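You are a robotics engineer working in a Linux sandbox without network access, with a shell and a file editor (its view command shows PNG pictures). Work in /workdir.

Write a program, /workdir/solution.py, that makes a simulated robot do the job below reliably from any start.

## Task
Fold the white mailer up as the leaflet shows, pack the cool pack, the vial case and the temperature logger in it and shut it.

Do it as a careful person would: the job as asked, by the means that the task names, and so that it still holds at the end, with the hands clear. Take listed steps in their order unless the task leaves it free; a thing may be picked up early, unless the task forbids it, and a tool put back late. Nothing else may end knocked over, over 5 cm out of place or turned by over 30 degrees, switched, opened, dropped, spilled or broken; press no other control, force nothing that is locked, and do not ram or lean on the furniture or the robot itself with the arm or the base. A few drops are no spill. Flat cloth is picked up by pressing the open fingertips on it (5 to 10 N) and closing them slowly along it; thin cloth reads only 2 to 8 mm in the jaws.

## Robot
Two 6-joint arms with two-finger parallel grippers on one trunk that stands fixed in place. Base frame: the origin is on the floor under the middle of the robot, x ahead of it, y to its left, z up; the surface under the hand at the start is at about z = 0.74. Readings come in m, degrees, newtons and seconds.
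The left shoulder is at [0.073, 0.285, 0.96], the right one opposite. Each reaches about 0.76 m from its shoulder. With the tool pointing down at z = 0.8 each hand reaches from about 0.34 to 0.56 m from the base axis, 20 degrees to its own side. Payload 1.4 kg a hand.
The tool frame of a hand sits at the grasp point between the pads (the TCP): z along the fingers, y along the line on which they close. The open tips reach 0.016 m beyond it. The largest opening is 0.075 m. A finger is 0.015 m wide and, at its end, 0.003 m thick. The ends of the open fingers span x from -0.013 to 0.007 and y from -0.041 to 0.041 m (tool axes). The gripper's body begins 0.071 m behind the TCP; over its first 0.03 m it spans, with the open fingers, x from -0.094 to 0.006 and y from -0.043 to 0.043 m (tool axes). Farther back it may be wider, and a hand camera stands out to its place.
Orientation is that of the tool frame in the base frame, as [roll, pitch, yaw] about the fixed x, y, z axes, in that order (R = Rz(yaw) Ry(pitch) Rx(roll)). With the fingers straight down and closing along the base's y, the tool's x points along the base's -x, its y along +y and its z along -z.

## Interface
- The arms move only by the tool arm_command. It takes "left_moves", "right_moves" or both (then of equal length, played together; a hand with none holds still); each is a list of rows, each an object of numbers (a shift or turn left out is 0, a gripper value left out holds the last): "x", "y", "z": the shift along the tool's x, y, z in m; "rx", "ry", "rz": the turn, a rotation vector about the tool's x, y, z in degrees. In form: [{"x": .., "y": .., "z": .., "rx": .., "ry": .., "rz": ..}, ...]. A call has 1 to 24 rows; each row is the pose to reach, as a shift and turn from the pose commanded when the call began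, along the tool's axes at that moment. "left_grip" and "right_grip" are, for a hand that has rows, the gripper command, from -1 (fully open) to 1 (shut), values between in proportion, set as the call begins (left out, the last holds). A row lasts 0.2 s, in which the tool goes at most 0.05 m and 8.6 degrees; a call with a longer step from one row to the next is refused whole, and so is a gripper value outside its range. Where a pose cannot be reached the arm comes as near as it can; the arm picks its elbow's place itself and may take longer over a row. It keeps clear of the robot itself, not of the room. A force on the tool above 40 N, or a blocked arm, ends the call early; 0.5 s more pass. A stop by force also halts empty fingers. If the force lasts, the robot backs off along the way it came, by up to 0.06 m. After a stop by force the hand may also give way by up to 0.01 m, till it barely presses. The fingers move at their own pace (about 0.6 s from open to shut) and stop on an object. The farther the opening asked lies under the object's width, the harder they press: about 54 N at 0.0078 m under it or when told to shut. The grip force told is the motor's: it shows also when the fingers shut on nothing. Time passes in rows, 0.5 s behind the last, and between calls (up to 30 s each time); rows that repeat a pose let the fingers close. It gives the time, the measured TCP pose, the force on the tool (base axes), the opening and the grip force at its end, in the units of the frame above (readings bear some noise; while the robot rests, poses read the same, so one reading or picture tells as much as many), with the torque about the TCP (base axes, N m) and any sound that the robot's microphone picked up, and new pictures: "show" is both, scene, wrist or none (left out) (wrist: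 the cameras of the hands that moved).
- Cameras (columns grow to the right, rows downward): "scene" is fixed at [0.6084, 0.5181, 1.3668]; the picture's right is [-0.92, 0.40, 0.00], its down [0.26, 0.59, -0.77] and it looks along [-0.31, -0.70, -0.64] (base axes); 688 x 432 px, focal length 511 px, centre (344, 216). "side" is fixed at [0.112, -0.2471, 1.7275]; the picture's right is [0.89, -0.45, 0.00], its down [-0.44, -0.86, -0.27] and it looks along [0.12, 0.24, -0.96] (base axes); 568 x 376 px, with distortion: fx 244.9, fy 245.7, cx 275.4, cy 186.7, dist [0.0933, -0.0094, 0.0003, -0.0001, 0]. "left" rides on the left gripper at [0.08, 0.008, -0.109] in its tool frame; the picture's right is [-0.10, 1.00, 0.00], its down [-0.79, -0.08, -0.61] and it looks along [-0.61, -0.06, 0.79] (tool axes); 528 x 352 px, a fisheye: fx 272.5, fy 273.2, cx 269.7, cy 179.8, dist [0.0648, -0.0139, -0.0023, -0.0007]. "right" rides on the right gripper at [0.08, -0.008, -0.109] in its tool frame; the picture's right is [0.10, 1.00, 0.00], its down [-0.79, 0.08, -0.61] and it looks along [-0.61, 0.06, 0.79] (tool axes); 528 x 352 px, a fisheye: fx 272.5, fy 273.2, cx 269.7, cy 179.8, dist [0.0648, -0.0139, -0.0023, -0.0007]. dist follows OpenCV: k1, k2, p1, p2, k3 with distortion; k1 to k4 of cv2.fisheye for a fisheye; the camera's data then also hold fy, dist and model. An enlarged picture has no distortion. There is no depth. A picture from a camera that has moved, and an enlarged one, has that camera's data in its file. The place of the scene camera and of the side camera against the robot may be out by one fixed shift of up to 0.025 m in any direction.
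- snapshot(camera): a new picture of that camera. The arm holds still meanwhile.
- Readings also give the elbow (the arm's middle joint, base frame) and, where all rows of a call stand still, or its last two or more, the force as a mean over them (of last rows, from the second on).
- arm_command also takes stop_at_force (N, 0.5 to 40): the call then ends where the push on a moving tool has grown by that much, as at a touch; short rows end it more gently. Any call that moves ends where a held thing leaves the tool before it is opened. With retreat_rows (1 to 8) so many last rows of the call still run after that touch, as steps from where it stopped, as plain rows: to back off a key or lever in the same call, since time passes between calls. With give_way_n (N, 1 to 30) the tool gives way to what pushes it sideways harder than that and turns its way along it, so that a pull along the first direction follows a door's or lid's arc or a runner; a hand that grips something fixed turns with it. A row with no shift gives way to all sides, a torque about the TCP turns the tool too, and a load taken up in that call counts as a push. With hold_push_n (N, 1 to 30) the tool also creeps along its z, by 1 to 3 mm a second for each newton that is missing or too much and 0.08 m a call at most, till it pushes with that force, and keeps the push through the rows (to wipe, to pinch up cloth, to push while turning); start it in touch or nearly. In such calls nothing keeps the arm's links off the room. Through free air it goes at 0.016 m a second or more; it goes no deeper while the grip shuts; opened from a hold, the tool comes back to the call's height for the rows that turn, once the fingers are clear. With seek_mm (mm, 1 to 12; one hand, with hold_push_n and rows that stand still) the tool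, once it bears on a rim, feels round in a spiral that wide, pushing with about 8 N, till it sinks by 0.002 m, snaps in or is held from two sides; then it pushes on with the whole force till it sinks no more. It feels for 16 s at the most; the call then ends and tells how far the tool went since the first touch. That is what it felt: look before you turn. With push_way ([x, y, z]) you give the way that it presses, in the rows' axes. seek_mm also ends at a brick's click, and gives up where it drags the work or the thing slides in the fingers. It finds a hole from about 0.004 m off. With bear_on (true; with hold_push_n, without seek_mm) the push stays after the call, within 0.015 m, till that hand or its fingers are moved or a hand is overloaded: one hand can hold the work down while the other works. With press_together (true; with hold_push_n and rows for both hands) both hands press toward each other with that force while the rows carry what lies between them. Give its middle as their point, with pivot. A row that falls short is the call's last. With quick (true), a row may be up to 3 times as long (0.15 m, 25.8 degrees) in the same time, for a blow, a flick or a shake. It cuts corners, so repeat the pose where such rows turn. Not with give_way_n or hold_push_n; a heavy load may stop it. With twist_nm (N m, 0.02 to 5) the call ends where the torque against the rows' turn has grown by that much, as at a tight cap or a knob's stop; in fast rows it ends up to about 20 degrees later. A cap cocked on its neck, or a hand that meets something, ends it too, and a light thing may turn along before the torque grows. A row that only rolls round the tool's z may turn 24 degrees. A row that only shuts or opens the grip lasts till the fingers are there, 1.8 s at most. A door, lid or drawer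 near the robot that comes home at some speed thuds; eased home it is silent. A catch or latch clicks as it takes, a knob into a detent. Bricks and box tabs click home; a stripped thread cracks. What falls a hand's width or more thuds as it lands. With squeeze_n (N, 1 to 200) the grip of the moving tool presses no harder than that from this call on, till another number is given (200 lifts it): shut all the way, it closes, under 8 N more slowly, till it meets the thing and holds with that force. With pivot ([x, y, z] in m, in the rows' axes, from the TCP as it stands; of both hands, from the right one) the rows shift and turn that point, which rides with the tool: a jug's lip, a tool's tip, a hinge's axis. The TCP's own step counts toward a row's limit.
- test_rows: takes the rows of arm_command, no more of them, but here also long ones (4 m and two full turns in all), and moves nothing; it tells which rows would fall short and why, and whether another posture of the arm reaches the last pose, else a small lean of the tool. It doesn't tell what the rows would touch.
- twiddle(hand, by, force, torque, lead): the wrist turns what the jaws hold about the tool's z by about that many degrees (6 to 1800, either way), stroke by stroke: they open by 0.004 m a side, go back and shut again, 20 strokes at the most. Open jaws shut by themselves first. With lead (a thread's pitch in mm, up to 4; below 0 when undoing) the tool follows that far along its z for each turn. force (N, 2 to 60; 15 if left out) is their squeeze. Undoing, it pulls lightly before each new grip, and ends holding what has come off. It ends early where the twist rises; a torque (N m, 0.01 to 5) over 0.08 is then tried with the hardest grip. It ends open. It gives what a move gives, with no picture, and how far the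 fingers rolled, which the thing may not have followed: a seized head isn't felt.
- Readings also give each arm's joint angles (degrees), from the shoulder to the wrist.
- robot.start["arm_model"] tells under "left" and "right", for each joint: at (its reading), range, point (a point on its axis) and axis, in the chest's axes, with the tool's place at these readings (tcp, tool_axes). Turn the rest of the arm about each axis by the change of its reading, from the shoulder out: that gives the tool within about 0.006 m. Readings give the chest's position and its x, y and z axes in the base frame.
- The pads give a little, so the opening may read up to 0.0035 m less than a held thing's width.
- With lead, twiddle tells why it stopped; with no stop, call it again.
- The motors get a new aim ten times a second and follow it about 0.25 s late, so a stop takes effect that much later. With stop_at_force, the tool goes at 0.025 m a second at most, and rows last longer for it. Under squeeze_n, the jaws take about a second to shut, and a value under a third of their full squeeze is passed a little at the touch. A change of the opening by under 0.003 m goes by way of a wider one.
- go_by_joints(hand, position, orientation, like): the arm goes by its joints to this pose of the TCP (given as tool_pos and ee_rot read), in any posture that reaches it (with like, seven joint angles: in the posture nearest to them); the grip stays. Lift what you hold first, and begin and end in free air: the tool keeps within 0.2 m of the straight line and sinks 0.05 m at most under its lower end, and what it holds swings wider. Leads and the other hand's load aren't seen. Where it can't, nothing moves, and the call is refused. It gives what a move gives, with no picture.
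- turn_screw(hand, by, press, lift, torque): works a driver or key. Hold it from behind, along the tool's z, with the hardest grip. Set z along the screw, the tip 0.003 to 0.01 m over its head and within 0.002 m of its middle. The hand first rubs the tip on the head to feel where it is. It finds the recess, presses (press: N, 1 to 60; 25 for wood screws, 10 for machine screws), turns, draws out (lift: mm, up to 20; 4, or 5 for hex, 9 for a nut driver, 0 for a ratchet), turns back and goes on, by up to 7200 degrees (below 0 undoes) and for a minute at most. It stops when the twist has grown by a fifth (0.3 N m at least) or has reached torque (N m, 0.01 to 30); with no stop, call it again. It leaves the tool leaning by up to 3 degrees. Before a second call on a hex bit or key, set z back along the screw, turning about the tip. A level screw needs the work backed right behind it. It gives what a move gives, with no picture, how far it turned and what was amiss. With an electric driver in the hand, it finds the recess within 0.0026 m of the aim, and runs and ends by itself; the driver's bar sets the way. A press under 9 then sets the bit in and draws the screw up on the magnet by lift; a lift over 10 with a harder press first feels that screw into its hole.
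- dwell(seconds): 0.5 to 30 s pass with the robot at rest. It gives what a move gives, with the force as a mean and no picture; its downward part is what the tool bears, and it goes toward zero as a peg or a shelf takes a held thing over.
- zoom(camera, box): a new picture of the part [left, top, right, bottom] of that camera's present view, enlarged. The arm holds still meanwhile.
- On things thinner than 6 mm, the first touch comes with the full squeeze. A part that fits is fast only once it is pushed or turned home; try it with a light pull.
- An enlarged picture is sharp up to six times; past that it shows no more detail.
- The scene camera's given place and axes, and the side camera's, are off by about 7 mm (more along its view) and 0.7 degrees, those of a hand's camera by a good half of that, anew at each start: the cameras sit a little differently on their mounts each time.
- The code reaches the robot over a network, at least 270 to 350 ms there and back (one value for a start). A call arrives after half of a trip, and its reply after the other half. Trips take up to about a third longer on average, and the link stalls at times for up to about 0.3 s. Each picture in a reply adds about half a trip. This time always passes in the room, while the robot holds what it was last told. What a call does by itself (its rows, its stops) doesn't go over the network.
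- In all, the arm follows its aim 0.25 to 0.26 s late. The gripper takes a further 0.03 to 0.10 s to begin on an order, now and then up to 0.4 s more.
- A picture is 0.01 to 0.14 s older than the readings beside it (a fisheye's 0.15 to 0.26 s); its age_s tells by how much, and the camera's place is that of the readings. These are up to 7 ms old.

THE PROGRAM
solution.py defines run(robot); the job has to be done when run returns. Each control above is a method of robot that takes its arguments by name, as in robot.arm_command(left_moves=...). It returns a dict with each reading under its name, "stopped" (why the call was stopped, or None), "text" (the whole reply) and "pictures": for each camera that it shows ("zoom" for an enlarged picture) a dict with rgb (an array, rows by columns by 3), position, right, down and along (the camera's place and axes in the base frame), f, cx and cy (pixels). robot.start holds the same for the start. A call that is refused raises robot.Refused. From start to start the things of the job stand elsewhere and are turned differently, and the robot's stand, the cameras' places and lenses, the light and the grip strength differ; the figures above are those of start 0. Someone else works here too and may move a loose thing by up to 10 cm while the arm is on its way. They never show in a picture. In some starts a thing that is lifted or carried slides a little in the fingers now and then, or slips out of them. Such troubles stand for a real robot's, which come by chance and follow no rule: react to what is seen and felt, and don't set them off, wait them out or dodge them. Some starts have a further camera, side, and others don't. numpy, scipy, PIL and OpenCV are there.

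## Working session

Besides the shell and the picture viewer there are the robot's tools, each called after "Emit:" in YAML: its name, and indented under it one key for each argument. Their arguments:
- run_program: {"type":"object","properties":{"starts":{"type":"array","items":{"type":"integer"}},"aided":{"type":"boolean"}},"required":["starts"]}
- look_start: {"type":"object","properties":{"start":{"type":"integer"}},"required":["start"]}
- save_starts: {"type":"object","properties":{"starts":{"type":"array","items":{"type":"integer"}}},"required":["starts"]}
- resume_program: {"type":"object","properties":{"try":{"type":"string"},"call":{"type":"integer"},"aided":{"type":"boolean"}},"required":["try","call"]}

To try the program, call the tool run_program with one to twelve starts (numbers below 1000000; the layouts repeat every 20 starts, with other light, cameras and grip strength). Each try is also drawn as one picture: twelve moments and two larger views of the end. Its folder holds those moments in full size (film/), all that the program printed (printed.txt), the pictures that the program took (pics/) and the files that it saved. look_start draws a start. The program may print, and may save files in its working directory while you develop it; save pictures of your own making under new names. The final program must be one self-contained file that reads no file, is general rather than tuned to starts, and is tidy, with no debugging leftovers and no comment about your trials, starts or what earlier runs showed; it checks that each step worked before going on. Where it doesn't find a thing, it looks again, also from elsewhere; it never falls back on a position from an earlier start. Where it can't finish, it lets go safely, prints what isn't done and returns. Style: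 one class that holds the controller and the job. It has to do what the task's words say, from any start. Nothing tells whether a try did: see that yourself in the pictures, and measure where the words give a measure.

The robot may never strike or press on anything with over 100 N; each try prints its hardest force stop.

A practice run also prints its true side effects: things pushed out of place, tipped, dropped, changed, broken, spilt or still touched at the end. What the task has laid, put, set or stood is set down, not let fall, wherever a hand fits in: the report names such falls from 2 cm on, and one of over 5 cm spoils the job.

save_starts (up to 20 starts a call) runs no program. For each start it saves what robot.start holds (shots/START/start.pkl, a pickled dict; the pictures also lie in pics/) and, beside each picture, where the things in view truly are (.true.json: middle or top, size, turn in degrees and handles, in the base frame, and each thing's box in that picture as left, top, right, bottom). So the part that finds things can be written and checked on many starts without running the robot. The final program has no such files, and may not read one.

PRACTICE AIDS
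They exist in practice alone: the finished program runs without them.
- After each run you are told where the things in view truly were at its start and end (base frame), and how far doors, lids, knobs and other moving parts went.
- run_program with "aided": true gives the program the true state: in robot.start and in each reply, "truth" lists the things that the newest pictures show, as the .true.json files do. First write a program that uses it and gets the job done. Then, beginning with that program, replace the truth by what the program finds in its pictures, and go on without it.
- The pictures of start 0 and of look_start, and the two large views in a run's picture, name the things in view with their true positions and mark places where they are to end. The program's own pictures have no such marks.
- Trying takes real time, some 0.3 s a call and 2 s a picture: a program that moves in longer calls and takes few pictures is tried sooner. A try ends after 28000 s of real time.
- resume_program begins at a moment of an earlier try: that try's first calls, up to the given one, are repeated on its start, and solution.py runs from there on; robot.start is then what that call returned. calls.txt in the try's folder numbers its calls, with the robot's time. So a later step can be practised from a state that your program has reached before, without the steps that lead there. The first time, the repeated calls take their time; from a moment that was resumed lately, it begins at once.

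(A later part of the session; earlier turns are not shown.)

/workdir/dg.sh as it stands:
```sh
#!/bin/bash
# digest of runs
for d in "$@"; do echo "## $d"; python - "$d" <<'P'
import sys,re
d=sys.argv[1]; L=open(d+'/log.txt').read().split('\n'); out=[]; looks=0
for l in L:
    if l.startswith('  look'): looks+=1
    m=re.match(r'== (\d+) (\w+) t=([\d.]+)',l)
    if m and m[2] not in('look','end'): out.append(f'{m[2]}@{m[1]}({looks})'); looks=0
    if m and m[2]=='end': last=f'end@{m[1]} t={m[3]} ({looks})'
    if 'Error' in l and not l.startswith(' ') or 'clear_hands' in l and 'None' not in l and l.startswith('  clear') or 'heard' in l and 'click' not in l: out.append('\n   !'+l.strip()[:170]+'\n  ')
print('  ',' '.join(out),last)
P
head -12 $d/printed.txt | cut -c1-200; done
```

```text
truly, at the start (base frame, m): white mailer middle [0.328, 0.032, 0.741], turned -80.0 degrees; cool pack middle [0.462, 0.309, 0.748], turned -161.0 degrees; white mailer inside top [0.332, 0.033, 0.743], turned -80.0 degrees; vial case middle [0.34, -0.275, 0.749], turned -103.0 degrees; temperature logger middle [0.513, -0.237, 0.748], turned 60.0 degrees; white mailer right wall top middle [0.355, -0.121, 0.741], turned to -0.0 degrees (shut 90.0, open 0.0); white mailer right inner wall middle [0.36, -0.153, 0.741], turned to -0.0 degrees (shut 90.0, open 0.0); white mailer right front ear middle [0.269, -0.092, 0.741], turned to -0.0 degrees (shut 90.0, open 0.0); white mailer right outer wall middle [0.349, -0.089, 0.741], turned to -0.0 degrees (shut 90.0, open 0.0); white mailer right back ear middle [0.426, -0.065, 0.741], turned to 0.0 degrees (shut 90.0, open 0.0); white mailer front wall middle [0.249, 0.019, 0.741], turned to 0.0 degrees (shut 90.0, open 0.0); white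 mailer left front ear middle [0.231, 0.13, 0.741], turned to -0.0 degrees (shut 90.0, open 0.0); white mailer left outer wall middle [0.307, 0.154, 0.741], turned to -0.0 degrees (shut 90.0, open 0.0); white mailer left wall top middle [0.302, 0.186, 0.741], turned to -0.0 degrees (shut 90.0, open 0.0); white mailer back wall middle [0.408, 0.046, 0.741], turned to -0.0 degrees (shut 90.0, open 0.0); white mailer left inner wall middle [0.296, 0.217, 0.741], turned to -0.0 degrees (shut 90.0, open 0.0)
truly, at the end (base frame, m): white mailer middle [0.427, 0.0, 0.741], turned -89.0 degrees; cool pack middle [0.426, 0.047, 0.751], turned 88.0 degrees; white mailer inside top [0.431, 0.0, 0.743], turned -89.0 degrees; vial case middle [0.431, -0.005, 0.752], turned -89.0 degrees; temperature logger middle [0.425, -0.051, 0.751], turned 92.0 degrees; white mailer right wall top middle [0.43, -0.09, 0.801], turned to 80.1 degrees (shut 90.0, open 0.0); white mailer left wall top middle [0.425, 0.091, 0.8], turned to 91.4 degrees (shut 90.0, open 0.0); white mailer right front ear middle [0.4, -0.09, 0.77], turned to 89.4 degrees (shut 90.0, open 0.0); white mailer left lid wing middle [0.427, 0.083, 0.777], turned to 89.0 degrees (shut 90.0, open 0.0); white mailer left outer wall middle [0.425, 0.094, 0.771], turned to 89.5 degrees (shut 90.0, open 0.0); white mailer right lid wing middle [0.43, -0.08, 0.777], turned to 93.9 degrees (shut 90.0, open 0.0); white mailer right outer wall middle [0.43, -0.093, 0.771], turned to 89.6 degrees (shut 90.0, open 0.0); white mailer left front ear middle [0.395, 0.09, 0.77], turned to 89.4 degrees (shut 90.0, open 0.0); white mailer right inner wall middle [0.43, -0.086, 0.773], turned to 99.1 degrees (shut 90.0, open 0.0); white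 mailer left inner wall middle [0.425, 0.087, 0.772], turned to 87.9 degrees (shut 90.0, open 0.0); white mailer left back ear middle [0.454, 0.091, 0.769], turned to 89.5 degrees (shut 90.0, open 0.0)
truly, parts that move: white mailer right wall top turns from 90 (shut) to 0 (open) degrees: -0 at the start, -0 to 95.3 on the way, 80.1 at the end; white mailer right inner wall turns from 90 (shut) to 0 (open) degrees: -0 at the start, -0.1 to 111.7 on the way, 99.1 at the end; white mailer right front ear turns from 90 (shut) to 0 (open) degrees: -0 at the start, -74.2 to 164.6 on the way, 89.4 at the end; white mailer right outer wall turns from 90 (shut) to 0 (open) degrees: -0 at the start, -0.7 to 90.5 on the way, 89.6 at the end; white mailer right back ear turns from 90 (shut) to 0 (open) degrees: 0 at the start, -55.9 to 157.6 on the way, 89.4 at the end; white mailer front wall turns from 90 (shut) to 0 (open) degrees: 0 at the start, 0 to 160.1 on the way, 88.2 at the end; white mailer left front ear turns from 90 (shut) to 0 (open) degrees: -0 at the start, -74.2 to 160.8 on the way, 89.4 at the end; white mailer left outer wall turns from 90 (shut) to 0 (open) degrees: -0 at the start, -0.2 to 90.5 on the way, 89.5 at the end

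start 23: the program ran to its end; ended at 1098 s after 461 calls; force stops 0; side effects: none; picture: runs/064_start23/film.png
truly, at the start (base frame, m): white mailer middle [0.283, -0.104, 0.741], turned -81.0 degrees; cool pack middle [0.506, 0.187, 0.748], turned 175.0 degrees; white mailer inside top [0.287, -0.103, 0.743], turned -81.0 degrees; vial case middle [0.519, -0.249, 0.749], turned 106.0 degrees; temperature logger middle [0.483, -0.339, 0.748], turned 134.0 degrees; white mailer left wall top middle [0.259, 0.05, 0.741], turned to -0.0 degrees (shut 90.0, open 0.0); white mailer left outer wall middle [0.264, 0.018, 0.741], turned to -0.0 degrees (shut 90.0, open 0.0); white mailer left inner wall middle [0.254, 0.082, 0.741], turned to -0.0 degrees (shut 90.0, open 0.0); white mailer left back ear middle [0.344, 0.02, 0.741], turned to 0.0 degrees (shut 90.0, open 0.0); white mailer left front ear middle [0.187, -0.005, 0.741], turned to -0.0 degrees (shut 90.0, open 0.0); white mailer left lid wing middle [0.426, 0.023, 0.741], turned to 0.0 degrees (shut 90.0, open 0.0); white mailer back wall middle [0.363, -0.091, 0.741], turned to -0.0 degrees (shut 90.0, open 0.0); white mailer front wall middle [0.203, -0.116, 0.741], turned to 0.0 degrees (shut 90.0, open 0.0); white mailer lid middle [0.442, -0.079, 0.741], turned to -0.0 degrees (shut 90.0, open 0.0); white mailer right back ear middle [0.379, -0.203, 0.741], turned to 0.0 degrees (shut 90.0, open 0.0); white mailer right outer wall middle [0.302, -0.225, 0.741], turned to -0.0 degrees (shut 90.0, open 0.0)
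truly, at the end (base frame, m): white mailer middle [0.419, -0.037, 0.741], turned -90.0 degrees; cool pack middle [0.418, 0.011, 0.751], turned 88.0 degrees; white mailer inside top [0.423, -0.037, 0.743], turned -90.0 degrees; vial case middle [0.42, -0.041, 0.752], turned 90.0 degrees; temperature logger middle [0.415, -0.089, 0.751], turned 91.0 degrees; white mailer right wall top middle [0.42, -0.127, 0.801], turned to 80.3 degrees (shut 90.0, open 0.0); white mailer left wall top middle [0.418, 0.054, 0.8], turned to 91.0 degrees (shut 90.0, open 0.0); white mailer right front ear middle [0.389, -0.127, 0.771], turned to 89.4 degrees (shut 90.0, open 0.0); white mailer left front ear middle [0.387, 0.053, 0.771], turned to 89.4 degrees (shut 90.0, open 0.0); white mailer left lid wing middle [0.42, 0.046, 0.777], turned to 89.0 degrees (shut 90.0, open 0.0); white mailer right outer wall middle [0.42, -0.13, 0.771], turned to 89.6 degrees (shut 90.0, open 0.0); white mailer left outer wall middle [0.418, 0.057, 0.771], turned to 89.5 degrees (shut 90.0, open 0.0); white mailer right lid wing middle [0.421, -0.117, 0.777], turned to 95.2 degrees (shut 90.0, open 0.0); white mailer right inner wall middle [0.42, -0.123, 0.773], turned to 98.9 degrees (shut 90.0, open 0.0); white mailer left inner wall middle [0.418, 0.05, 0.772], turned to 88.3 degrees (shut 90.0, open 0.0); white mailer left back ear middle [0.447, 0.054, 0.769], turned to 89.4 degrees (shut 90.0, open 0.0)
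truly, parts that move: white mailer left wall top turns from 90 (shut) to 0 (open) degrees: -0 at the start, -0 to 96.3 on the way, 91 at the end; white mailer left outer wall turns from 90 (shut) to 0 (open) degrees: -0 at the start, -0.1 to 90.5 on the way, 89.5 at the end; white mailer left inner wall turns from 90 (shut) to 0 (open) degrees: -0 at the start, -0 to 113.7 on the way, 88.3 at the end; white mailer left back ear turns from 90 (shut) to 0 (open) degrees: 0 at the start, -70.8 to 166.4 on the way, 89.4 at the end; white mailer left front ear turns from 90 (shut) to 0 (open) degrees: -0 at the start, -53.6 to 165.5 on the way, 89.4 at the end; white mailer left lid wing turns from 90 (shut) to 0 (open) degrees: 0 at the start, 0 to 172 on the way, 89 at the end; white mailer back wall turns from 90 (shut) to 0 (open) degrees: -0 at the start, -0.1 to 160.5 on the way, 91.3 at the end; white mailer front wall turns from 90 (shut) to 0 (open) degrees: 0 at the start, 0 to 154.3 on the way, 85.8 at the end
```

```bash
cd /workdir; ./dg.sh runs/064_start{1,8,38,21,14,13} | cut -c1-220 | grep -v '^Trying' | uniq; grep -n -m1 -B9 -A3 'blocked' runs/064_start8/log.txt | cut -c1-260
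```

```text
## runs/064_start1
   prepare@55(2) 
   !clear_hands stopped in row 7 (left hand): the arm was blocked (hand on something outside); the commanded pose is now the measured one
   
   !clear_hands stopped in row 7 (left hand): the arm was blocked (hand on something outside); the commanded pose is now the measured one
   
   !clear_hands stopped in row 7 (left hand): the arm was blocked (hand on something outside); the commanded pose is now the measured one
   
   !clear_hands stopped in row 7 (left hand): the arm was blocked (hand on something outside); the commanded pose is now the measured one
   
   !clear_hands stopped in row 7 (left hand): the arm was blocked (hand on something outside); the commanded pose is now the measured one
   
   !RuntimeError: gave up on a lifted lid
   end@146 t=350.9 (8)
## runs/064_start8
   prepare@31(2) 
   !clear_hands stopped in row 7 (left hand): the arm was blocked (hand on something outside); the commanded pose is now the measured one
   
   !clear_hands stopped in row 7 (left hand): the arm was blocked (hand on something outside); the commanded pose is now the measured one
   
   !clear_hands stopped in row 7 (left hand): the arm was blocked (hand on something outside); the commanded pose is now the measured one
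   
   !clear_hands stopped in row 7 (left hand): the arm was blocked (hand on something outside); the commanded pose is now the measured one
   
   !clear_hands stopped in row 7 (left hand): the arm was blocked (hand on something outside); the commanded pose is now the measured one
   
   !RuntimeError: gave up on a lifted lid
   end@122 t=287.9 (8)
## runs/064_start38
   prepare@37(3) 
   !clear_hands stopped in row 7 (left hand): the arm was blocked (hand on something outside); the commanded pose is now the measured one
   
   !clear_hands stopped in row 7 (left hand): the arm was blocked (hand on something outside); the commanded pose is now the measured one
   
   !clear_hands stopped in row 7 (left hand): the arm was blocked (hand on something outside); the commanded pose is now the measured one
   lift_lid@127(8) pry_walls@179(5) raise_walls@236(3) turn_ears@314(2) lock_sides@386(2) pack_all@454(5) turn_flaps@507(3) 
   !clear_hands stopped in row 7 (left hand): the arm was blocked (hand on something outside); the commanded pose is now the measured one
   
   !clear_hands stopped in row 7 (left hand): the arm was blocked (hand on something outside); the commanded pose is now the measured one
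   
   !RuntimeError: gave up on a shut lid
   end@592 t=1477.7 (4)
## runs/064_start21
   prepare@55(2) lift_lid@80(2) pry_walls@120(4) raise_walls@172(2) turn_ears@255(2) 
   !clear_hands the left hand can't reach that far
   
   !clear_hands the left hand can't reach that far
   
   !clear_hands the left hand can't reach that far
   
   !RuntimeError: gave up on a locked left side
   end@409 t=1008.0 (4)
While letting go: stopped in row 2 (right hand): the force on the tool passed its limit at 40 N (the readings are from after the stop); the commanded pose is now the measured one
## runs/064_start14
   prepare@31(2) lift_lid@57(2) pry_walls@98(4) raise_walls@154(3) turn_ears@234(2) lock_sides@313(3) 
   !clear_hands the right hand can't reach that far
   
   !clear_hands the right hand can't reach that far
   
   !clear_hands the right hand can't reach that far
   pack_all@435(8) turn_flaps@487(3) shut@517(1) end@517 t=1279.6 (0)
## runs/064_start13
   prepare@61(3) lift_lid@87(2) pry_walls@127(4) raise_walls@178(2) turn_ears@261(2) lock_sides@339(2) pack_all@384(3) 
   !clear_hands the right hand fell short of its pose
   turn_flaps@446(4) shut@476(1) end@476 t=1140.0 (0)
62-42 pry:1480 r [170.   63.2  46.4] e[ 0.   1.7 -1. ] w75 |  dp[-0.6 -1.5 -0.3]
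63-43 look:1062 l [-42.5 113.8 150.9] e[-0.2 -0.7  1.6] w74 r [-42.9 113.6 149.6] e[2.6 0.4 0.4] w75 |  dp[-0.5 -1.6 -0.3]
64-  look [360.2 -55.3   0.7] err [-0.1  0.3  0.3] sh 0.93 3s Rw=9
65-== 43 look t=121.7 real=243
66-44 bear:1387 l [-13.7  68.1  63.6] e[-0.2 -1.9  3.1] w40 |  
67-45 bear:1388 l [-12.4  68.9  19. ] e[ 1.1 -1.1  3.4] w40 |  
68-46 bear:1388 l [-12.5  68.6  16.6] e[ 1.9 -2.2  3.9] w40 |  
69-47 bear:1388 l [-12.1  67.8  17. ] e[ 3.1 -4.1  5.2] w40 |  
70-48 bear:1389 l [-6.4 63.  17.7] e[ 7.1 -7.  12.1] w40 |  
71:49 bear:1390 l [-0.7 54.2 26.6] e[ 12.8 -15.8  21. ] F[  0.   0. -20.] w40 |   stopped in row 7 (left hand): the arm was blocked (hand on something outside); the commanded pose is now the measured one
72-  clear_hands stopped in row 7 (left hand): the arm was blocked (hand on something outside); the commanded pose is now the measured one
73-50 try_to:1295 l [-6.8 60.7 20.1] e[ 0.9 -1.7  3.3] w60 |  
74-51 try_to:1295 l [-19.6  95.4  77.4] e[-4.7  3.9 -9.4] w60 |  
```

```bash
cd /workdir; ls runs/064_start8/film | head -20; for s in 15 13 33 23 21 16 14; do echo $s; grep -m1 -B7 'raise_lid' runs/064_start$s/log.txt | grep -E 'look|bear' | cut -c1-130; done; grep -B7 'raise_lid' runs/064_start38/log.txt | grep -E 'look|bear' | cut -c1-130
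```

```text
00_0s.png
01_33s.png
02_50s.png
03_71s.png
04_89s.png
05_107s.png
06_122s.png
07_151s.png
08_181s.png
09_214s.png
10_258s.png
11_288s.png
15
== 73 look t=189.2 real=387
74 bear:1387 l [-12.8  68.3  62.7] e[ 0.7 -1.7  2.2] w40 |  
75 bear:1388 l [-11.4  68.2  18. ] e[ 2.1 -1.8  2.5] w40 |  
76 bear:1388 l [-12.2  68.3  16.7] e[ 2.9 -3.1  3.2] w40 |  
77 bear:1388 l [-12.5  69.2  16.6] e[ 3.7 -3.6  4.1] w40 |  
78 bear:1389 l [-4.8 61.9 16.9] e[ 8.7 -8.1 11.4] w40 |  
79 bear:1390 l [-9.1 60.6 15.4] e[ 4.4 -9.4  9.9] F[  0.   0. -20.] w39 |  
13
== 72 look t=193.2 real=352
73 bear:1387 l [-14.   69.   63.3] e[-0.1 -1.   2.7] w40 |  
74 bear:1388 l [-12.8  67.6  18.4] e[ 1.2 -2.4  2.9] w40 |  
75 bear:1388 l [-14.4  69.5  15.2] e[ 0.5 -2.4  2. ] w40 |  
76 bear:1388 l [-14.4  69.5  15.2] e[ 0.1 -2.7  1.7] w40 |  
77 bear:1389 l [-6.4 62.7 16.1] e[ 7.6 -7.3 10.6] w40 |  
78 bear:1390 l [-10.7  60.9  13.1] e[ 3.3 -9.1  7.6] F[  0.   0. -20.] w40 |  
33
  look [349.1  -1.3   2.9] err [-0.4 -0.  -0.2] sh 0.98 17s Rw=10
== 72 look t=182.1 real=348
73 bear:1387 l [-13.3  69.2  63.7] e[ 0.7 -0.8  3.2] w40 |  
74 bear:1388 l [-11.6  67.7  20. ] e[ 2.4 -2.3  4.5] w40 |  
75 bear:1388 l [-14.   69.8  15.5] e[ 1.9 -2.1  3.5] w40 |  
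76 bear:1389 l [-5.  62.6 16.6] e[ 9.  -7.4 11.1] w40 |  
77 bear:1390 l [-13.4  61.7  12.7] e[ 0.6 -8.3  7.2] F[  0.   0. -20.] w39 |  
23
== 75 look t=185.5 real=352
76 bear:1387 l [-16.1  70.   60.7] e[-0.2 -0.   0.2] w40 |  
77 bear:1388 l [-15.4  68.3  17.3] e[ 0.5 -1.7  1.8] w40 |  
78 bear:1388 l [-16.4  69.8  14.9] e[-0.1 -1.6  0.8] w40 |  
79 bear:1388 l [-15.8  70.1  14.9] e[ 0.2 -1.4  0.3] w40 |  
80 bear:1389 l [-14.   66.5  12.4] e[ 1.9 -3.5  6.9] w40 |  dp[ 2.7 -3.6 -0.1]
81 bear:1390 l [-16.8  66.4   9.3] e[-0.9 -3.6  3.7] F[  0.   0. -20.] w40 |  dp[ 2.7 -3.6 -0.1]
21
  look [344.1 -48.4  -1. ] err [-0.2  0.1  0.4] sh 0.98 3s Rw=10
== 67 look t=177.9 real=335
68 bear:1387 l [-14.   69.6  62.6] e[ 0.2 -0.4  2.1] w40 |  
69 bear:1388 l [-13.9  69.2  17.8] e[ 0.4 -0.8  2.3] w40 |  
70 bear:1388 l [-14.5  69.9  15.2] e[-0.  -0.8  1.6] w40 |  
71 bear:1389 l [-6.5 63.7 16.5] e[ 7.7 -6.3 11. ] w40 |  dp[ 1.5 -1.5 -0.3]
72 bear:1390 l [-11.8  61.2  14.4] e[ 2.4 -8.8  8.8] F[  0.   0. -20.] w39 |  dp[ 1.5 -1.5 -0.3]
16
  look [310.4   0.1   1.4] err [-0.4  0.2  0.2] sh 0.98 0s Rw=9
== 60 look t=164.2 real=319
61 bear:1387 l [-14.9  69.9  62.8] e[ 0.8 -0.1  2.3] w40 |  
62 bear:1388 l [-14.7  69.7  17.9] e[ 1.1 -0.3  2.4] w40 |  
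63 bear:1388 l [-15.5  69.6  15.2] e[ 1.1 -0.6  1.7] w40 |  
64 bear:1389 l [-13.3  66.5  12.7] e[ 2.4 -3.5  7.2] w40 |  dp[ 2.2 -3.7  0.1]
65 bear:1390 l [-15.7  66.4  10.3] e[ 0.1 -3.6  4.8] F[  0.   0. -20.] w39 |  dp[ 2.2 -3.7  0.1]
14
== 42 look t=121.7 real=251
43 bear:1387 l [-20.1  70.2  62.7] e[-0.3  0.2  2.2] w40 |  
44 bear:1388 l [-19.1  69.2  17.9] e[ 0.6 -0.8  2.4] w40 |  
45 bear:1388 l [-19.5  69.5  15. ] e[ 0.7 -1.2  1.4] w40 |  
46 bear:1388 l [-20.5  70.1  14.5] e[-0.  -1.   0.5] w40 |  
47 bear:1389 l [-18.5  67.5  11.3] e[ 1.3 -2.5  5.7] w40 |  dp[ 0.6 -2.2 -0.2]
48 bear:1390 l [-22.2  66.   10.7] e[-2.5 -4.   5.2] F[  0.   0. -20.] w40 |  dp[ 0.8 -2.2 -0.2]
== 112 look t=299.5 real=575
113 bear:1387 l [-13.2  69.3  63.7] e[ 0.5 -0.7  3.2] w40 |  
114 bear:1388 l [-13.9  69.2  18.6] e[-0.2 -0.8  3. ] w40 |  
115 bear:1388 l [-13.8  69.1  16.1] e[-0.2 -1.6  3. ] w40 |  
116 bear:1388 l [-13.1  69.6  16.2] e[ 0.3 -1.8  3.6] w40 |  
117 bear:1389 l [-6.6 63.7 17.6] e[ 7.1 -6.3 12.1] w40 |  
118 bear:1390 l [-13.3  60.3  14.4] e[ 0.4 -9.7  8.9] F[  0.   0. -20.] w40 |  
```

```bash
cd /workdir; for s in 15 13 33 23 16 14; do grep -A7 -m1 'fold_front' runs/064_start$s/log.txt | grep -E 'bear' | tail -2 | cut -c1-130; done; echo; grep -A18 -E '== 507' runs/064_start38/log.txt | cut -c1-200 | tail -14; grep -A28 -E '^525 ' runs/064_start38/log.txt | cut -c1-250
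```

```text
140 bear:1389 l [16.6 44.3  9.7] e[-0.4 -0.7  4.3] w28 |  
141 bear:1390 l [12.  41.9  5.8] e[-5.  -3.1  0.5] F[  0.   0. -26.] w28 |  
133 bear:1389 l [17.6 44.6  9. ] e[ 0.6 -0.4  3.6] w28 |  
134 bear:1390 l [14.5 42.7  4.7] e[-2.5 -2.3 -0.7] F[  0.   0. -26.] w28 |  
132 bear:1389 l [15.6 44.2  9.2] e[-1.4 -0.8  3.8] w28 |  
133 bear:1390 l [13.2 43.3  5. ] e[-3.8 -1.7 -0.3] F[  0.   0. -26.] w28 |  
135 bear:1389 l [16.7 44.5  9.1] e[-0.3 -0.5  3.7] w28 |  
136 bear:1390 l [12.8 43.5  3.9] e[-4.2 -1.5 -1.5] F[  0.   0. -26.] w29 |  
121 bear:1389 l [16.7 45.6  9.3] e[-0.3  0.6  3.9] w28 |  
122 bear:1390 l [13.1 44.3  5.6] e[-3.9 -0.7  0.3] F[  0.   0. -26.] w28 |  
104 bear:1389 l [17.8 45.4  8.6] e[0.8 0.4 3.3] w28 |  
105 bear:1390 l [12.9 42.7  5.1] e[-4.1 -2.3 -0.2] F[  0.   0. -26.] w28 |  

512 bear:1388 l [-20.4  89.7  72.2] e[1.1 0.5 4. ] w23 |  
513 bear:1389 l [-19.6  90.8  64.7] e[0.4 0.8 2.7] w23 |  
514 bear:1390 l [-22.1  89.3  63.4] e[-2.1 -0.7  1.4] F[ -0.   -1.5 -20. ] w25 g6 |  
515 shut_lid:1747 (l e[-2.7 -1.4  1.7] f[-1.2 -0.4 18.5]) r [ 36.6  10.8 198.1] e[-0.3  0.8  1.9] w50 | tuck=49 
516 shut_lid:1754 r [-26.1  -3.4 156.7] e[ 2.8  4.6 12.7] F[-1.7  0.  -0.4] w50 | tuck=65 lid=8 B=91 
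517 shut_lid:1754 r [-31.7  -3.5 147.2] e[ 5.3  4.5 18.5] F[-1.5  0.  -3.9] w50 | tuck=95 lid=11 
518 shut_lid:1754 r [-75.2   2.1 113. ] e[-34.8  10.1  -2.1] F[-1.8 -0.  -4.9] w41 | tuck=89 lid=48 
519 shut_lid:1754 (l e[-0.  -2.   1.8] f[ 1.   0.9 18.6]) r [-44.5   4.1  96. ] e[-5.1 12.1 -7.1] F[ 3.5 -0.  -5.1] w41 | tuck=68 Lw=88 lid=68 dp[30.   8.5 18.6]
520 shut_lid:1754 r [-38.5   5.   92.5] e[-0.9 13.  -2.6] F[ 4.2 -0.  -4.2] w41 | tuck=66 lid=70 dp[36.9 11.3 22.5]
521 shut_lid:1754 r [-39.2   6.1  89.8] e[-1.7 14.1 -0.6] F[ 4.5 -0.  -3.8] w41 | lid=72 dp[37.4 11.5 22.9]
522 shut_lid:1754 r [-41.5   7.7  79.1] e[-2.2 15.7 -5. ] F[ 4.8 -0.  -3.6] w41 | tuck=64 lid=77 dp[37.7 11.6 23. ]
523 shut_lid:1754 (l e[ 1.5 -2.2  1.7] f[ 1.2  0.5 18.4]) r [-38.6   7.2  76.3] e[ 2.2 15.2 -1.4] F[ 5.  -0.  -2.3] w41 |  dp[39.2 11.7 23.3]
524 shut_lid:1754 r [-36.7   7.1  70.9] e[ 5.3 15.1  1.4] F[ 4.9  0.  -1.8] w41 | tuck=63 dp[39.3 12.2 23.6]
525 shut_lid:1761 (l e[-0.1 -0.3 -1.1] f[-0.2  0.  17.4]) r [-32.3   5.8  64.9] e[-25.   13.8 -18.9] F[-1.5 -0.  -4.3] w47 | tuck=57 B=86 dp[42.  13.5 25.3]
525 shut_lid:1761 (l e[-0.1 -0.3 -1.1] f[-0.2  0.  17.4]) r [-32.3   5.8  64.9] e[-25.   13.8 -18.9] F[-1.5 -0.  -4.3] w47 | tuck=57 B=86 dp[42.  13.5 25.3]
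526 shut_lid:1761 r [-35.    6.2  60. ] e[-26.3  14.2 -18.8] F[-1.1 -0.  -4.4] w55 | tuck=62 lid=75 B=87 dp[42.  13.5 25.3]
527 shut_lid:1761 r [-33.7   6.   57.4] e[-24.1  14.  -16.2] F[-0.8 -0.  -4.9] w64 | tuck=66 dp[42.  13.5 25.3]
528 shut_lid:1761 r [-36.1   9.2  42.9] e[-25.5  17.2 -20.9] F[-0. -0. -7.] w72 | tuck=69 dp[42.  13.5 25.3]
529 shut_lid:1761 r [-52.1  19.8  28.1] e[-41.5  27.8 -35.7] F[ -0.  -0. -12.] w72 | tuck=65 lid=71 dp[42.  13.5 25.3]
530 retire:1455 r [-77.7 246.6 148.4] e[-1.  -1.4 -1.6] w72 | lid=38 B=82 tuck=52 dp[42.  13.5 25.3]
531 retire:1455 l [-62.9 251.4 150.2] e[ 0.3 -0.4  0.2] w24 |  dp[41.7 13.3 24.9]
532 look:1062 l [-39.4 116.7 149. ] e[ 1.4  1.7 -0.2] w75 r [-47.7 113.3 148.5] e[-0.8  0.6 -0.8] w75 |  dp[41.7 13.3 24.9]
533 look:1062 l [-67.7  94.3 169.5] e[ 2.2  0.1 -1.9] w75 r [-74.8  90.5 169.9] e[ 0.1  0.3 -1.5] w75 |  dp[41.9 13.3 25.2]
534 look:1062 l [-22.8 154.7 188.4] e[-1.7 -0.1  0.8] w75 r [-30.3 152.9 187.4] e[-0.9 -0.6 -0.3] w75 |  dp[41.7 13.3 24.9]
  look [449.6 -30.3  26.9] err [0.8 0.9 0.5] sh 0.65 22s F=90 B=82 lid=38 tuck=52 Lfe=90 Lbe=90 Lw=89 Lo=90 Lt=86/80 Li=94/100 Rfe=90 Rbe=90 Rw=92 Ro=90 Rt=86/80 Ri=94/99? amiss ['B', 'Lfe', 'Rfe', 'Rbe', 'Rt']
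== 534 look t=1290.2 real=2200
535 hold_top:1436 l [-19.9 129.5 113.3] e[ 0.1 -0.5  3.3] w24 |  
536 bear:1387 l [-21.5  91.9  81.1] e[-1.5  1.9  1.1] w24 |  
537 bear:1388 l [-18.8  91.5  74. ] e[1.2 1.5 2. ] w24 |  
538 bear:1388 l [-19.8  88.9  73.3] e[1.1 0.1 2.9] w24 |  
539 bear:1388 l [-19.3  88.8  73.3] e[ 1.8 -0.9  3.9] w24 |  
540 bear:1389 l [-19.5  89.   64.2] e[ 0.5 -1.   2.2] w24 |  
541 bear:1390 l [-22.8  89.8  62. ] e[-2.8 -0.2  0. ] F[ -0.   -1.5 -20. ] w25 g7 | Lt=82 Li=97 
542 shut_lid:1747 (l e[-2.8 -0.2  0. ] f[ 0.4 -1.8 18.1]) r [-43.9  10.2 171.4] e[-1.3  0.2 -3.6] w50 | Lt=84 Li=96 
543 shut_lid:1754 r [-40.8  -6.  152.3] e[-0.6  2.   0.5] F[ 0.1 -0.  -0.1] w50 | tuck=53 lid=40 
544 shut_lid:1754 r [-35.8  -7.1 146.6] e[4.5 0.9 1.1] F[ 1.   0.  -0.9] w50 | tuck=55 lid=43 
545 shut_lid:1754 r [-38.2  -7.2 138.5] e[ 1.3  0.8 -0.7] F[ 0.9 -0.  -1.7] w50 | Lt=85 Li=94 lid=47 
546 shut_lid:1754 r [-36.7  -7.  133.7] e[ 0.5  1.  -1.2] F[ 1.2 -0.  -1.9] w50 | tuck=59 lid=49 
547 shut_lid:1754 r [-33.7  -6.1 130.2] e[3.3 1.9 1.5] F[ 1.6 -0.  -1.8] w50 | lid=52 
548 shut_lid:1754 r [-44.   -6.2 109.7] e[-3.6  1.8 -5.4] F[ 1.6  0.  -2.4] w41 | tuck=61 lid=64 
549 shut_lid:1754 r [-42.7  -5.1 103.2] e[-3.3  2.9  0. ] F[ 2.6  0.  -2.1] w41 | tuck=75 lid=65 
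550 shut_lid:1754 r [-46.7  -5.3  89.9] e[-9.1  2.7 -5.1] F[ 2.6  0.  -2.9] w41 | Li=93 lid=72 
551 shut_lid:1754 r [-46.2  -3.8  85.8] e[-8.7  4.2 -4.6] F[ 4.  -0.  -1.9] w41 | Lt=86 tuck=84 lid=74 
```

```bash
cd /workdir; grep -E '^  look' runs/064_start38/log.txt | tail -9 | cut -c1-250; echo; grep -A12 -E '^551 ' runs/064_start38/log.txt | cut -c1-250;  for f in runs/06[134]_start*/log.txt; do echo $f $(grep -B2 '^== .* turn_flaps' $f | grep '^  look' | grep -oE ' (B|lid|tuck|Lw|Rw)=[-0-9/?]*' | tr -d '\n'); done | grep tuck | cut -c6-
```

```text
  look [404.6 -45.    1.1] err [ 0.5 -0.4 -0.1] sh 0.63 1s F=90 B=85 Lfe=90 Lbe=90 Lo=90 Lt=86/80 Li=94/99 Rfe=90 Rbe=90 Rw=14 Ro=89 Rt=86/79 Ri=94/100 amiss ['base', 'B', 'Lfe', 'Rfe']
  look [404.  -44.7   1.2] err [-0.  -0.  -0.1] sh 0.63 2s F=90 B=85 Lfe=90 Lbe=90 Lo=90 Lt=86/80 Li=94/99 Rfe=90 Rbe=90 Rw=14 Ro=89 Rt=86/79 Ri=94/100 amiss ['base', 'B', 'Lfe', 'Rfe', 'Rbe']
  look [405.  -45.3   0.5] err [-0.1  0.7  0.4] sh 0.58 27s F=90 B=88 Lfe=90 Lbe=90 Lw=91 Lo=91 Lt=86/80 Li=94/99 Rfe=90 Rbe=90 Rw=14 Ro=90 Rt=86/80 Ri=94/99 amiss ['base', 'B', 'Lfe', 'Rfe', 'Ri']
  look [406.1 -45.    1.1] err [0.4 0.7 0.1] sh 0.54 6s F=90 B=88 Lfe=90 Lbe=90 Lw=87 Lo=91 Lt=86/81 Li=94/99 Rfe=90 Rbe=90 Rw=91 Ro=89 Rt=86/80 Ri=94/99 amiss ['base', 'B', 'lid', 'Lfe', 'Rfe', 'Rw']
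  look [407.2 -44.5   1.6] err [0.2 0.5 0.3] sh 0.50 8s F=90 B=84 lid=-4/0? tuck=78/50? Lfe=90 Lbe=90 Lw=87 Lo=90 Lt=86/80 Li=94/100 Rfe=90 Rbe=90 Rw=92 Ro=90 Rt=86/80 Ri=94/99 amiss ['base', 'B', 'lid', 'tuck', 'Lfe', 'Lbe', 'Lt', 'Rfe', 'Rw']
  look [449.6 -30.3  26.9] err [0.8 0.9 0.5] sh 0.65 22s F=90 B=82 lid=38 tuck=52 Lfe=90 Lbe=90 Lw=89 Lo=90 Lt=86/80 Li=94/100 Rfe=90 Rbe=90 Rw=92 Ro=90 Rt=86/80 Ri=94/99? amiss ['B', 'Lfe', 'Rfe', 'Rbe', 'Rt']
  look [468.2 -12.5  41.6] err [0.6 1.  0.1] sh 0.63 42s F=91 B=91 lid=53 tuck=41 Lfe=90 Lbe=90 Lw=89 Lo=90 Lt=86/89 Li=94/90 Rfe=90 Rbe=90 Rw=92 Ro=90 Rt=86/80 Ri=94/99? amiss ['Lt', 'Rbe', 'Rw', 'Rt']
  look [468.  -12.9  41.6] err [0.4 0.8 0.2] sh 0.61 23s F=91 B=91 lid=52 tuck=41 Lfe=90 Lbe=90 Lw=90 Lo=90 Lt=86/90 Li=94/89 Rfe=90 Rbe=90 Rw=92 Ro=90 Rt=86/80 Ri=94/99? amiss ['Lt', 'Rbe', 'Rw']
  look [468.2 -13.4  41.5] err [0.7 0.9 0.1] sh 0.63 21s F=91 B=91 lid=52 tuck=40 Lfe=90 Lbe=90 Lw=92 Lo=90 Lt=86/93 Li=94/86 Rfe=90 Rbe=90 Rw=92 Ro=90 Rt=86/80 Ri=94/99? amiss ['Lt', 'Rw', 'Rt']

551 shut_lid:1754 r [-46.2  -3.8  85.8] e[-8.7  4.2 -4.6] F[ 4.  -0.  -1.9] w41 | Lt=86 tuck=84 lid=74 
552 shut_lid:1754 (l e[-0.3 -0.7  0.4] f[ 0.8  0.1 17.3]) r [-18.5  -2.6  94.1] e[20.9  5.4 10. ] F[ 5.7 -0.  -0.7] w41 | lid=69 dp[18.  16.7 14.5]
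553 shut_lid:1754 r [-28.5  -3.   78.5] e[12.3  5.   0.9] F[ 2.6 -0.  -2.7] w41 | tuck=63 lid=79 dp[18.  16.7 14.5]
554 shut_lid:1754 r [-40.9  -2.   65.1] e[ 1.   6.  -4.4] F[ 0.9 -0.  -2.6] w41 | Lt=88 tuck=57 Li=92 lid=81 dp[18.  16.7 14.5]
555 shut_lid:1761 r [-22.4  -3.7  71.5] e[-15.2   4.3 -12.4] F[-1.5  0.  -4.3] w47 | tuck=50 lid=85 dp[18.  16.7 14.5]
556 shut_lid:1761 r [-21.   -2.8  70. ] e[-12.3   5.2  -8.8] F[-1.1  0.  -4.4] w55 | tuck=48 dp[18.  16.7 14.5]
557 shut_lid:1761 r [-18.8  -2.5  69.5] e[-9.1  5.5 -4.1] F[-0.8  0.  -4.9] w64 | tuck=45 dp[18.  16.7 14.5]
558 shut_lid:1761 r [-17.   -2.5  66.9] e[-6.4  5.5  3.1] F[-0. -0. -7.] w72 | tuck=34 lid=86 dp[18.  16.7 14.5]
559 shut_lid:1761 r [-17.8  -3.   65.4] e[-7.2  5.   1.5] F[ -0.  -0. -12.] w72 | tuck=31 dp[18.  16.7 14.5]
560 retire:1455 r [-192.4  181.1  147.6] e[ 0.8 -1.1 -2.4] w72 | Lt=89 Li=90 lid=53 tuck=41 B=91 dp[17.8 16.6 14.5]
561 retire:1455 l [ 34.  262.3 149.9] e[ 0.7 -1.1 -0.1] w24 |  dp[18.  16.8 14.5]
562 look:1062 l [ -3.8 130.9 148.9] e[ 1.2  0.6 -0.4] w75 r [-108.9   75.8  148.1] e[-0.7  3.1 -1.2] w75 |  dp[18.  16.7 14.5]
563 look:1062 l [-38.8 123.2 169.6] e[ 1.4 -0.7 -1.8] w75 r [-123.9   41.2  169.7] e[-0.1  0.6 -1.7] w75 |  dp[17.8 16.6 14.5]
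061_start10/log.txt B=85/82? lid=-6/-1? tuck=51 Lw=86 Rw=103
061_start11/log.txt B=86/82? lid=-6/-0? tuck=50 Lw=85 Rw=100/96
061_start12/log.txt B=85/83? lid=-3/1? tuck=48 Lw=86 Rw=96/93
061_start13/log.txt B=83 tuck=47 Lw=86 Rw=92
061_start17/log.txt B=83 tuck=48 Lw=86 Rw=88
061_start18/log.txt B=82 tuck=46 Lw=87 Rw=85
061_start5/log.txt B=83 tuck=49 Lw=87 Rw=88
061_start6/log.txt B=85 lid=-3/1? tuck=48 Lw=86 Rw=96
061_start7/log.txt B=85 lid=-5/-3? tuck=49 Lw=86 Rw=95
061_start8/log.txt B=83 tuck=49 Lw=87 Rw=91
063_start1/log.txt B=83 tuck=48 Lw=86 Rw=90
063_start15/log.txt B=83 tuck=47 Lw=87 Rw=85
063_start19/log.txt B=85 lid=-3/0? tuck=50 Lw=86 Rw=96/93
063_start2/log.txt B=83 lid=-3 tuck=49 Lw=87 Rw=96
063_start25/log.txt B=83 tuck=49 Lw=86 Rw=97
063_start38/log.txt B=84 tuck=49 Lw=86 Rw=90
063_start4/log.txt B=82 tuck=48 Lw=86 Rw=87
063_start7/log.txt B=84 lid=-3 tuck=50 Lw=86 Rw=92
063_start8/log.txt B=83 tuck=48 Lw=86 Rw=85
064_start13/log.txt B=82 tuck=50 Lw=87 Rw=87
064_start14/log.txt B=84 tuck=49 Lw=86 Rw=97/92
064_start15/log.txt B=83 tuck=47 Lw=86 Rw=91
064_start16/log.txt B=85/82? lid=-7/-2? tuck=51 Lw=85 Rw=96/93
064_start23/log.txt B=85/82? lid=-6/-1? tuck=52 Lw=86 Rw=97
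064_start33/log.txt B=83 tuck=49 Lw=87 Rw=95
064_start34/log.txt B=83 tuck=49 Lw=86 Rw=91
064_start36/log.txt B=84 lid=-5/-2? tuck=50 Lw=86 Rw=94
064_start38/log.txt B=84 lid=-4/0? tuck=78/50? Lw=87 Rw=92
```

```bash
cd /workdir; awk '/^== 255 turn_ears/,/^== 3[0-9][0-9] look/' runs/064_start21/log.txt | cut -c1-210 | head -52; grep -B1 -A0 '^== 255 look' runs/064_start21/log.txt | cut -c1-250
```

```text
== 255 turn_ears t=633.8 real=1189
== 255 end t=633.8 real=1189
256 holding:1449 l [-68.9 247.7 150.1] e[-0.9 -2.8  0.1] |  
257 right_wall:1411 r [27.7 72.8 34.6] e[1.2 0.8 3.6] w36 |  
258 right_wall:1412 r [26.  90.6 31.8] e[-0.5  2.1  0.8] w3 g11 | Rbe=89 Rfe=86 dp[ 2.8 -0.6 -1.6]
259 right_wall:1413 r [25.8 87.3 31.2] e[ 3.8 -1.2  4.8] F[ 0. -0. -7.] w3 g11 | B=88 F=92 dp[ 2.8 -0.6 -1.6]
260 right_wall:1414 r [28.4 90.2 31.8] e[4.9 1.7 3.6] w3 g12 | B=85 F=90 dp[ 3.1 -0.1 -1.1]
261 right_wall:1415 r [25.9 89.7 29.9] e[2.4 1.2 1.8] w36 |  dp[ 3.1 -0.1 -1.1]
262 right_wall:1416 r [22.8 74.  73.3] e[-0.7  2.  -4.8] w36 |  dp[ 3.1 -0.1 -1.1]
263 right_wall:1411 r [-21.9  72.6  27.5] e[1.4 0.6 2.4] w36 |  dp[ 3.1 -0.1 -1.1]
264 right_wall:1412 r [-24.2  88.6  24. ] e[-0.9  0.1 -1. ] w2 g19 | Rfe=91 dp[ 2.7 -0.6 -0.7]
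265 right_wall:1413 r [-28.6  89.2  28.8] e[-0.9  0.7 -2. ] w2 g19 | Rfe=90 F=80 
266 right_wall:1414 r [-26.3  89.   28.5] e[-0.3  0.5 -0.3] w2 g19 | F=82 dp[ 1.7  0.7 -0.1]
267 right_wall:1415 r [-26.3  88.7  29. ] e[-0.4  0.2  0.2] w36 | Rfe=86 dp[ 1.7  0.7 -0.1]
268 right_wall:1416 r [-26.7  73.4  73.9] e[-2.   1.4 -3.2] w36 |  dp[ 1.7  0.7 -0.1]
269 hold:1429 r [ -1.5  70.2 102.3] e[-4.5  0.2 -5.5] w39 |  dp[ 1.7  0.7 -0.1]
270 hold:1430 r [ 2.8 68.5 17.9] e[-0.2 -1.5  3.1] w39 |  dp[ 1.7  0.7 -0.1]
271 hold:1431 r [ 2.  87.9 16.2] e[-1.  -0.6  1.4] w2 g33 | Rfe=90 Rbe=90 dp[ 1.7  1.7 -0.1]
272 hold:1432 r [ 2.5 86.3 14.8] e[-0.5 -2.2 -0.1] F[  0.  -0. -14.] w2 g32 |  dp[ 1.7  1.7 -0.1]
273 raise_side:1609 l [  1.4 237.3  62. ] e[1.4 0.3 1.2] (r e[-0.3 -1.9 -0. ] f[-0.5  0.6 13.8]) |  dp[ 1.7  1.7 -0.1]
274 raise_side:1610 l [ -0.2 229.7   7.9] e[-0.2 -1.4  0.2] |  dp[1.6 1.5 0. ]
275 raise_side:1611 l [ -0.1 207.6   7.7] e[-0.1  0.6 -2. ] |  dp[1.6 1.5 0. ]
276 raise_side:1612 l [  9.3 173.7  63.9] e[-0.7  1.6 -4. ] F[-0.  -0.6  0.8] | Li=29 Lt=10 Lo=25 dp[ 1.5  1.4 -0. ]
277 raise_side:1614 l [ 10.7 149.4  81.3] e[ 0.7 -0.4  0.3] F[-0.  -0.8  0.6] w64 | Lo=45 dp[ 1.5  1.4 -0. ]
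278 raise_side:1615 l [ 24.8 116.4  80.2] e[6.8 5.5 5.4] F[-0.  -1.   0.2] w64 | Lt=-2 Li=7 Lo=77 Lw=53 dp[ 2.4  1.  -0.6]
279 raise_side:1616 l [ 24.8 101.7  82.9] e[6.8 5.7 4.5] F[ 0. -2.  0.] w64 | Lt=-3 Li=4 Lo=88 Lbe=89 Lw=76 Lfe=89 dp[ 2.4  1.  -0.6]
280 raise_side:1616 l [ 24.7 100.   81.6] e[6.7 4.  6.8] F[ 0. -2.  0.] w64 | Lo=90 Lw=79 dp[ 2.4  1.  -0.6]
281 raise_side:1616 l [26.1 98.5 81.6] e[8.1 2.5 9.3] F[ 0. -2.  0.] w64 (r e[-1.  -0.4 -0.6] f[-0.3  0.3 14.5]) | Lw=82 dp[ 2.8  0.6 -0.9]
282 fold_side:1643 l [18.6 96.3 70.1] e[ 0.6  6.6 -6.5] F[-0.  -5.4 -4.5] w64 | Lo=91 Li=2 Lbe=97 Lfe=94 Lw=80 dp[ 2.1 -0.  -0.3]
283 fold_side:1643 l [18.6 93.8 70.2] e[ 0.6  8.3 -3.5] F[-0.  -4.4 -5.6] w64 | Li=0 Lbe=108 Lfe=101 dp[ 2.4 -0.7 -0.6]
284 fold_side:1643 l [22.8 90.5 70.6] e[4.8 9.8 0.8] F[ 0.  -3.  -5.6] w63 | Rfe=92 Rbe=92 Li=-1 Lbe=110 dp[ 4.5 -3.2 -1.9]
285 fold_side:1643 l [30.6 85.2 71.8] e[12.6  8.   7.7] F[-0.  -1.9 -6.4] w64 (r e[-1.2  2.6 -0.8] f[ 0.8  0.2 12.6]) | Rfe=94 Rbe=96 Li=-3 Lw=79 dp[ 8.  -7.6 -4.6]
286 fold_side:1643 l [32.8 83.4 71.9] e[14.8  7.9 13.3] F[-0.  -0.6 -6.9] w64 | Lt=-2 Lfe=102 Lbe=112 Lw=80 dp[ 9.  -8.7 -5.2]
287 fold_side:1643 l [33.7 81.9 71.8] e[15.7  7.3 17.4] F[ 0.   0.6 -6.9] w63 | Lt=1 Rbe=97 Li=1 Lw=87 dp[ 9.5 -8.8 -5.5]
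288 fold_side:1648 l [ 4.9 83.8 27.2] e[-13.1  29.5 -25.7] F[-0.  -1.9 -2.3] w50 (r e[-0.1 10.1 -0.9] f[ 0.7 -1.8 13. ]) | Rfe=98 Rbe=100 Lfe=98 Lt=-0 Lbe=104 Li=-2 F=83 dp[ 11.2 -19.9  -5.8]
289 fold_side:1648 l [ 5.5 88.2 26.7] e[-12.5  33.2 -18.8] F[ 0.  -1.6 -2. ] w43 (r e[-0.7 11.9 -1.4] f[ 0.8 -2.7 13.2]) | Lfe=102 Lt=4 Lbe=114 Li=0 dp[ 11.6 -21.7  -6.1]
290 fold_side:1648 l [14.7 87.8 29.8] e[-3.3 29.6 -4. ] F[-0.  -1.5 -1.3] w40 (r e[ 0.7 17.8 -1.7] f[-0.5 -3.9 13.1]) | Rfe=99 Rbe=102 Lfe=100 Lt=6 Li=5 Lbe=111 B=86 dp[ 15.5 -28.5  -8.3]
291 fold_side:1650 l [17.  91.5 21.6] e[-1.   5.7 -2.2] | Lfe=89 Lo=90 Lt=1 Lbe=89 Li=8 dp[ 16.1 -28.5  -8.3]
292 fold_side:1652 l [ 16.1 101.9  23.7] e[-1.9 16.6  0.9] | Li=7 dp[ 16.1 -28.5  -8.3]
293 let_go:1442 r [  3.  107.5  14.2] e[-0.  19.  -0.7] w3 g32 |  dp[ 16.1 -28.5  -8.3]
294 let_go:1444 r [ 1.  96.8 14.2] e[-2.   8.3 -0.6] w40 | Rfe=107 Lfe=88 Rbe=106 Lo=84 Li=10 dp[ 15.1 -40.1  -7.7]
295 retire:1455 r [-73.3 246.9 150.5] e[-1.3 -2.6  0.5] w40 | Lo=64 Lfe=86 Lbe=88 Lw=60 Rfe=86 F=80 dp[ 21.5 -78.   -2.2]
296 latch:1660 l [13.  86.4 19.6] e[-5.   1.6 -3.2] F[ 0.  0. -4.] | Lt=11 Lo=58 Li=28 dp[ 22.5 -81.4  -1.1]
297 latch:1660 l [ 7.6 87.8  9.4] e[-10.4   3.5 -13.4] F[ 0.  0. -6.] | Lt=14 Lo=44 Li=46 dp[ 27.9 -95.9  -0.8]
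298 latch:1660 l [ 5.6 88.5  5.9] e[-12.4   4.5 -16.7] F[ 0.  0. -9.] | Li=24 Lt=1 Lo=40 Rbe=92 dp[  35.4 -148.1    0.3]
299 latch:1660 l [ 5.2 87.3  4.9] e[-12.8   3.6 -17.6] F[  0.   0. -12.] | Lo=36 dp[  39.3 -161.     1.4]
300 latch:1662 l [16.9 85.1 19.5] e[-1.1 -0.2 -3.4] | Lo=40 dp[  39.3 -161.     1.4]
301 latch:1668 l [-68.7 250.1 149.3] e[-0.7 -0.5 -0.7] w75 | lid=-1 dp[  39.4 -161.     1.6]
302 look:1062 l [-41.9 115.5 146.6] e[ 1.1  1.3 -2.6] w75 r [-45.5 116.2 146.8] e[-0.7  2.7 -2.5] w75 |  dp[  39.4 -160.9    1.5]
  look [ 441.3 -208.8    2.3] err [-0.1 -0.   0.3] sh 0.58 25s F=80 B=85 Lfe=85 Lbe=87 Lw=60 Lo=41 Lt=-4/1 Li=27/24 Rfe=86 Rbe=92 Rw=10 Ri=14 amiss ['Lw']
== 302 look t=742.6 real=1373
  look [402.  -47.9   0.5] err [-0.4  0.4 -0. ] sh 0.77 13s F=90 B=83 Lfe=87 Lbe=87 Lw=35 Li=14 Rfe=85 Rbe=99/87 Rw=13 Ri=14 amiss ['lid']
== 255 look t=633.8 real=1189
```

```bash
cd /workdir; awk '/^== 255 turn_ears/{exit} {print}' runs/064_start21/log.txt | grep -E -B2 -A1 '^[0-9].*Lw=' | cut -c1-230 | tail -22; for f in runs/06[134]_start*/log.txt; do echo -n "$(echo $f | cut -c6-16 | sed 's/_start/:/;s/\/.*//')" $(grep -B2 '^== .* turn_ears' $f | grep '^  look' | grep -oE ' (Lw|Rw)=[-0-9/?]*' | tr -d '\n') '; '; done
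```

```text
229 push_round:1500 l [ 28.7 118.6  15.2] e[ 3.5  1.8 -2.8] F[-0.3 -0.5  0. ] | Lbe=30 Rfe=84 Rbe=82 dp[-8.1  4.8  6. ]
230 push_round:1500 l [ 24.3 103.2  16.3] e[ 9.1  4.7 -1.7] F[-0.1 -1.1  0. ] (r e[-3.   1.3 -2. ] f[ 1.8 -0.2 11.3]) | Lbe=11 Rfe=79 Rbe=75 B=85 dp[-19.1   5.2  11. ]
231 push_round:1500 l [22.9 90.2 18.3] e[8.4 4.1 0.3] F[ 0.5 -2.4  0. ] (r e[-3.5  3.1 -2.8] f[ 1.  -0.5 11. ]) | Rfe=77 Lbe=14 Rbe=73 Lw=2 dp[-21.3   4.4  12.2]
232 push_round:1500 l [23.4 88.9 19.2] e[8.9 2.8 1.2] F[ 0.8 -3.9  0. ] |  dp[-21.3   4.2  12.2]
233 ease_back:1514 l [ 39.8 124.9  17.9] e[ 0.2 -1.  -0.1] | Lbe=4 Rbe=71 Lw=-1 F=93 dp[-23.6   4.9  13.1]
234 fold_ears:1581 l [ 24.5 171.7  44.1] e[-0.5 -3.3 -0.9] |  dp[-23.5   4.8  13.2]
235 fold_ears:1583 l [ 78.1 150.2  34.4] e[15.7 19.  12.4] (r e[-2.   7.3 -2.8] f[-1.2 -0.6 13.2]) | Rfe=81 Rbe=80 Lw=5 dp[-7.5 -2.2  5. ]
236 push_round:1500 l [ 46.2 118.8  42.5] e[27.2  7.1 20.5] F[-0.3 -1.   0. ] | Rfe=86 Lbe=30 Rbe=86 Lw=74 dp[ 0.4 -6.6  0.2]
237 push_round:1500 l [ 35.3 107.8  41.6] e[ 10.4 -12.1  19.6] F[-1.3 -2.7  0. ] | Lbe=55 Lw=36 dp[ 0.4 -6.6  0.2]
238 push_round:1500 l [18.  80.2 32.1] e[  4.8 -14.2  10.1] F[ 0.5 -2.9  0. ] | Lbe=104 dp[ 0.4 -6.6  0.2]
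061:10 Rw=14 ; 061:11 Rw=13 ; 061:12 Rw=12 ; 061:13 Rw=15 ; 061:14 ; 061:16 Rw=11 ; 061:17 Rw=12 ; 061:18 Rw=10 ; 061:5 Rw=11 ; 061:6 Rw=11 ; 061:7 Rw=18 ; 061:8 Rw=12 ; 063:1 Rw=12 ; 063:13 ; 063:14 Rw=12 ; 063:15 Rw=11 ; 063:16 Rw=11 ; 063:19 Rw=12 ; 063:2 Rw=13 ; 063:25 Rw=10 ; 063:38 Rw=17 ; 063:4 Rw=12 ; 063:7 Rw=12 ; 063:8 Rw=12 ; 064:1 ; 064:13 Rw=13 ; 064:14 Rw=15 ; 064:15 Rw=11 ; 064:16 Rw=11 ; 064:21 Lw=35 Rw=13 ; 064:23 Rw=12 ; 064:33 Rw=14 ; 064:34 Rw=17 ; 064:36 Rw=13 ; 064:38 Rw=16 ; 064:8 ; 
```

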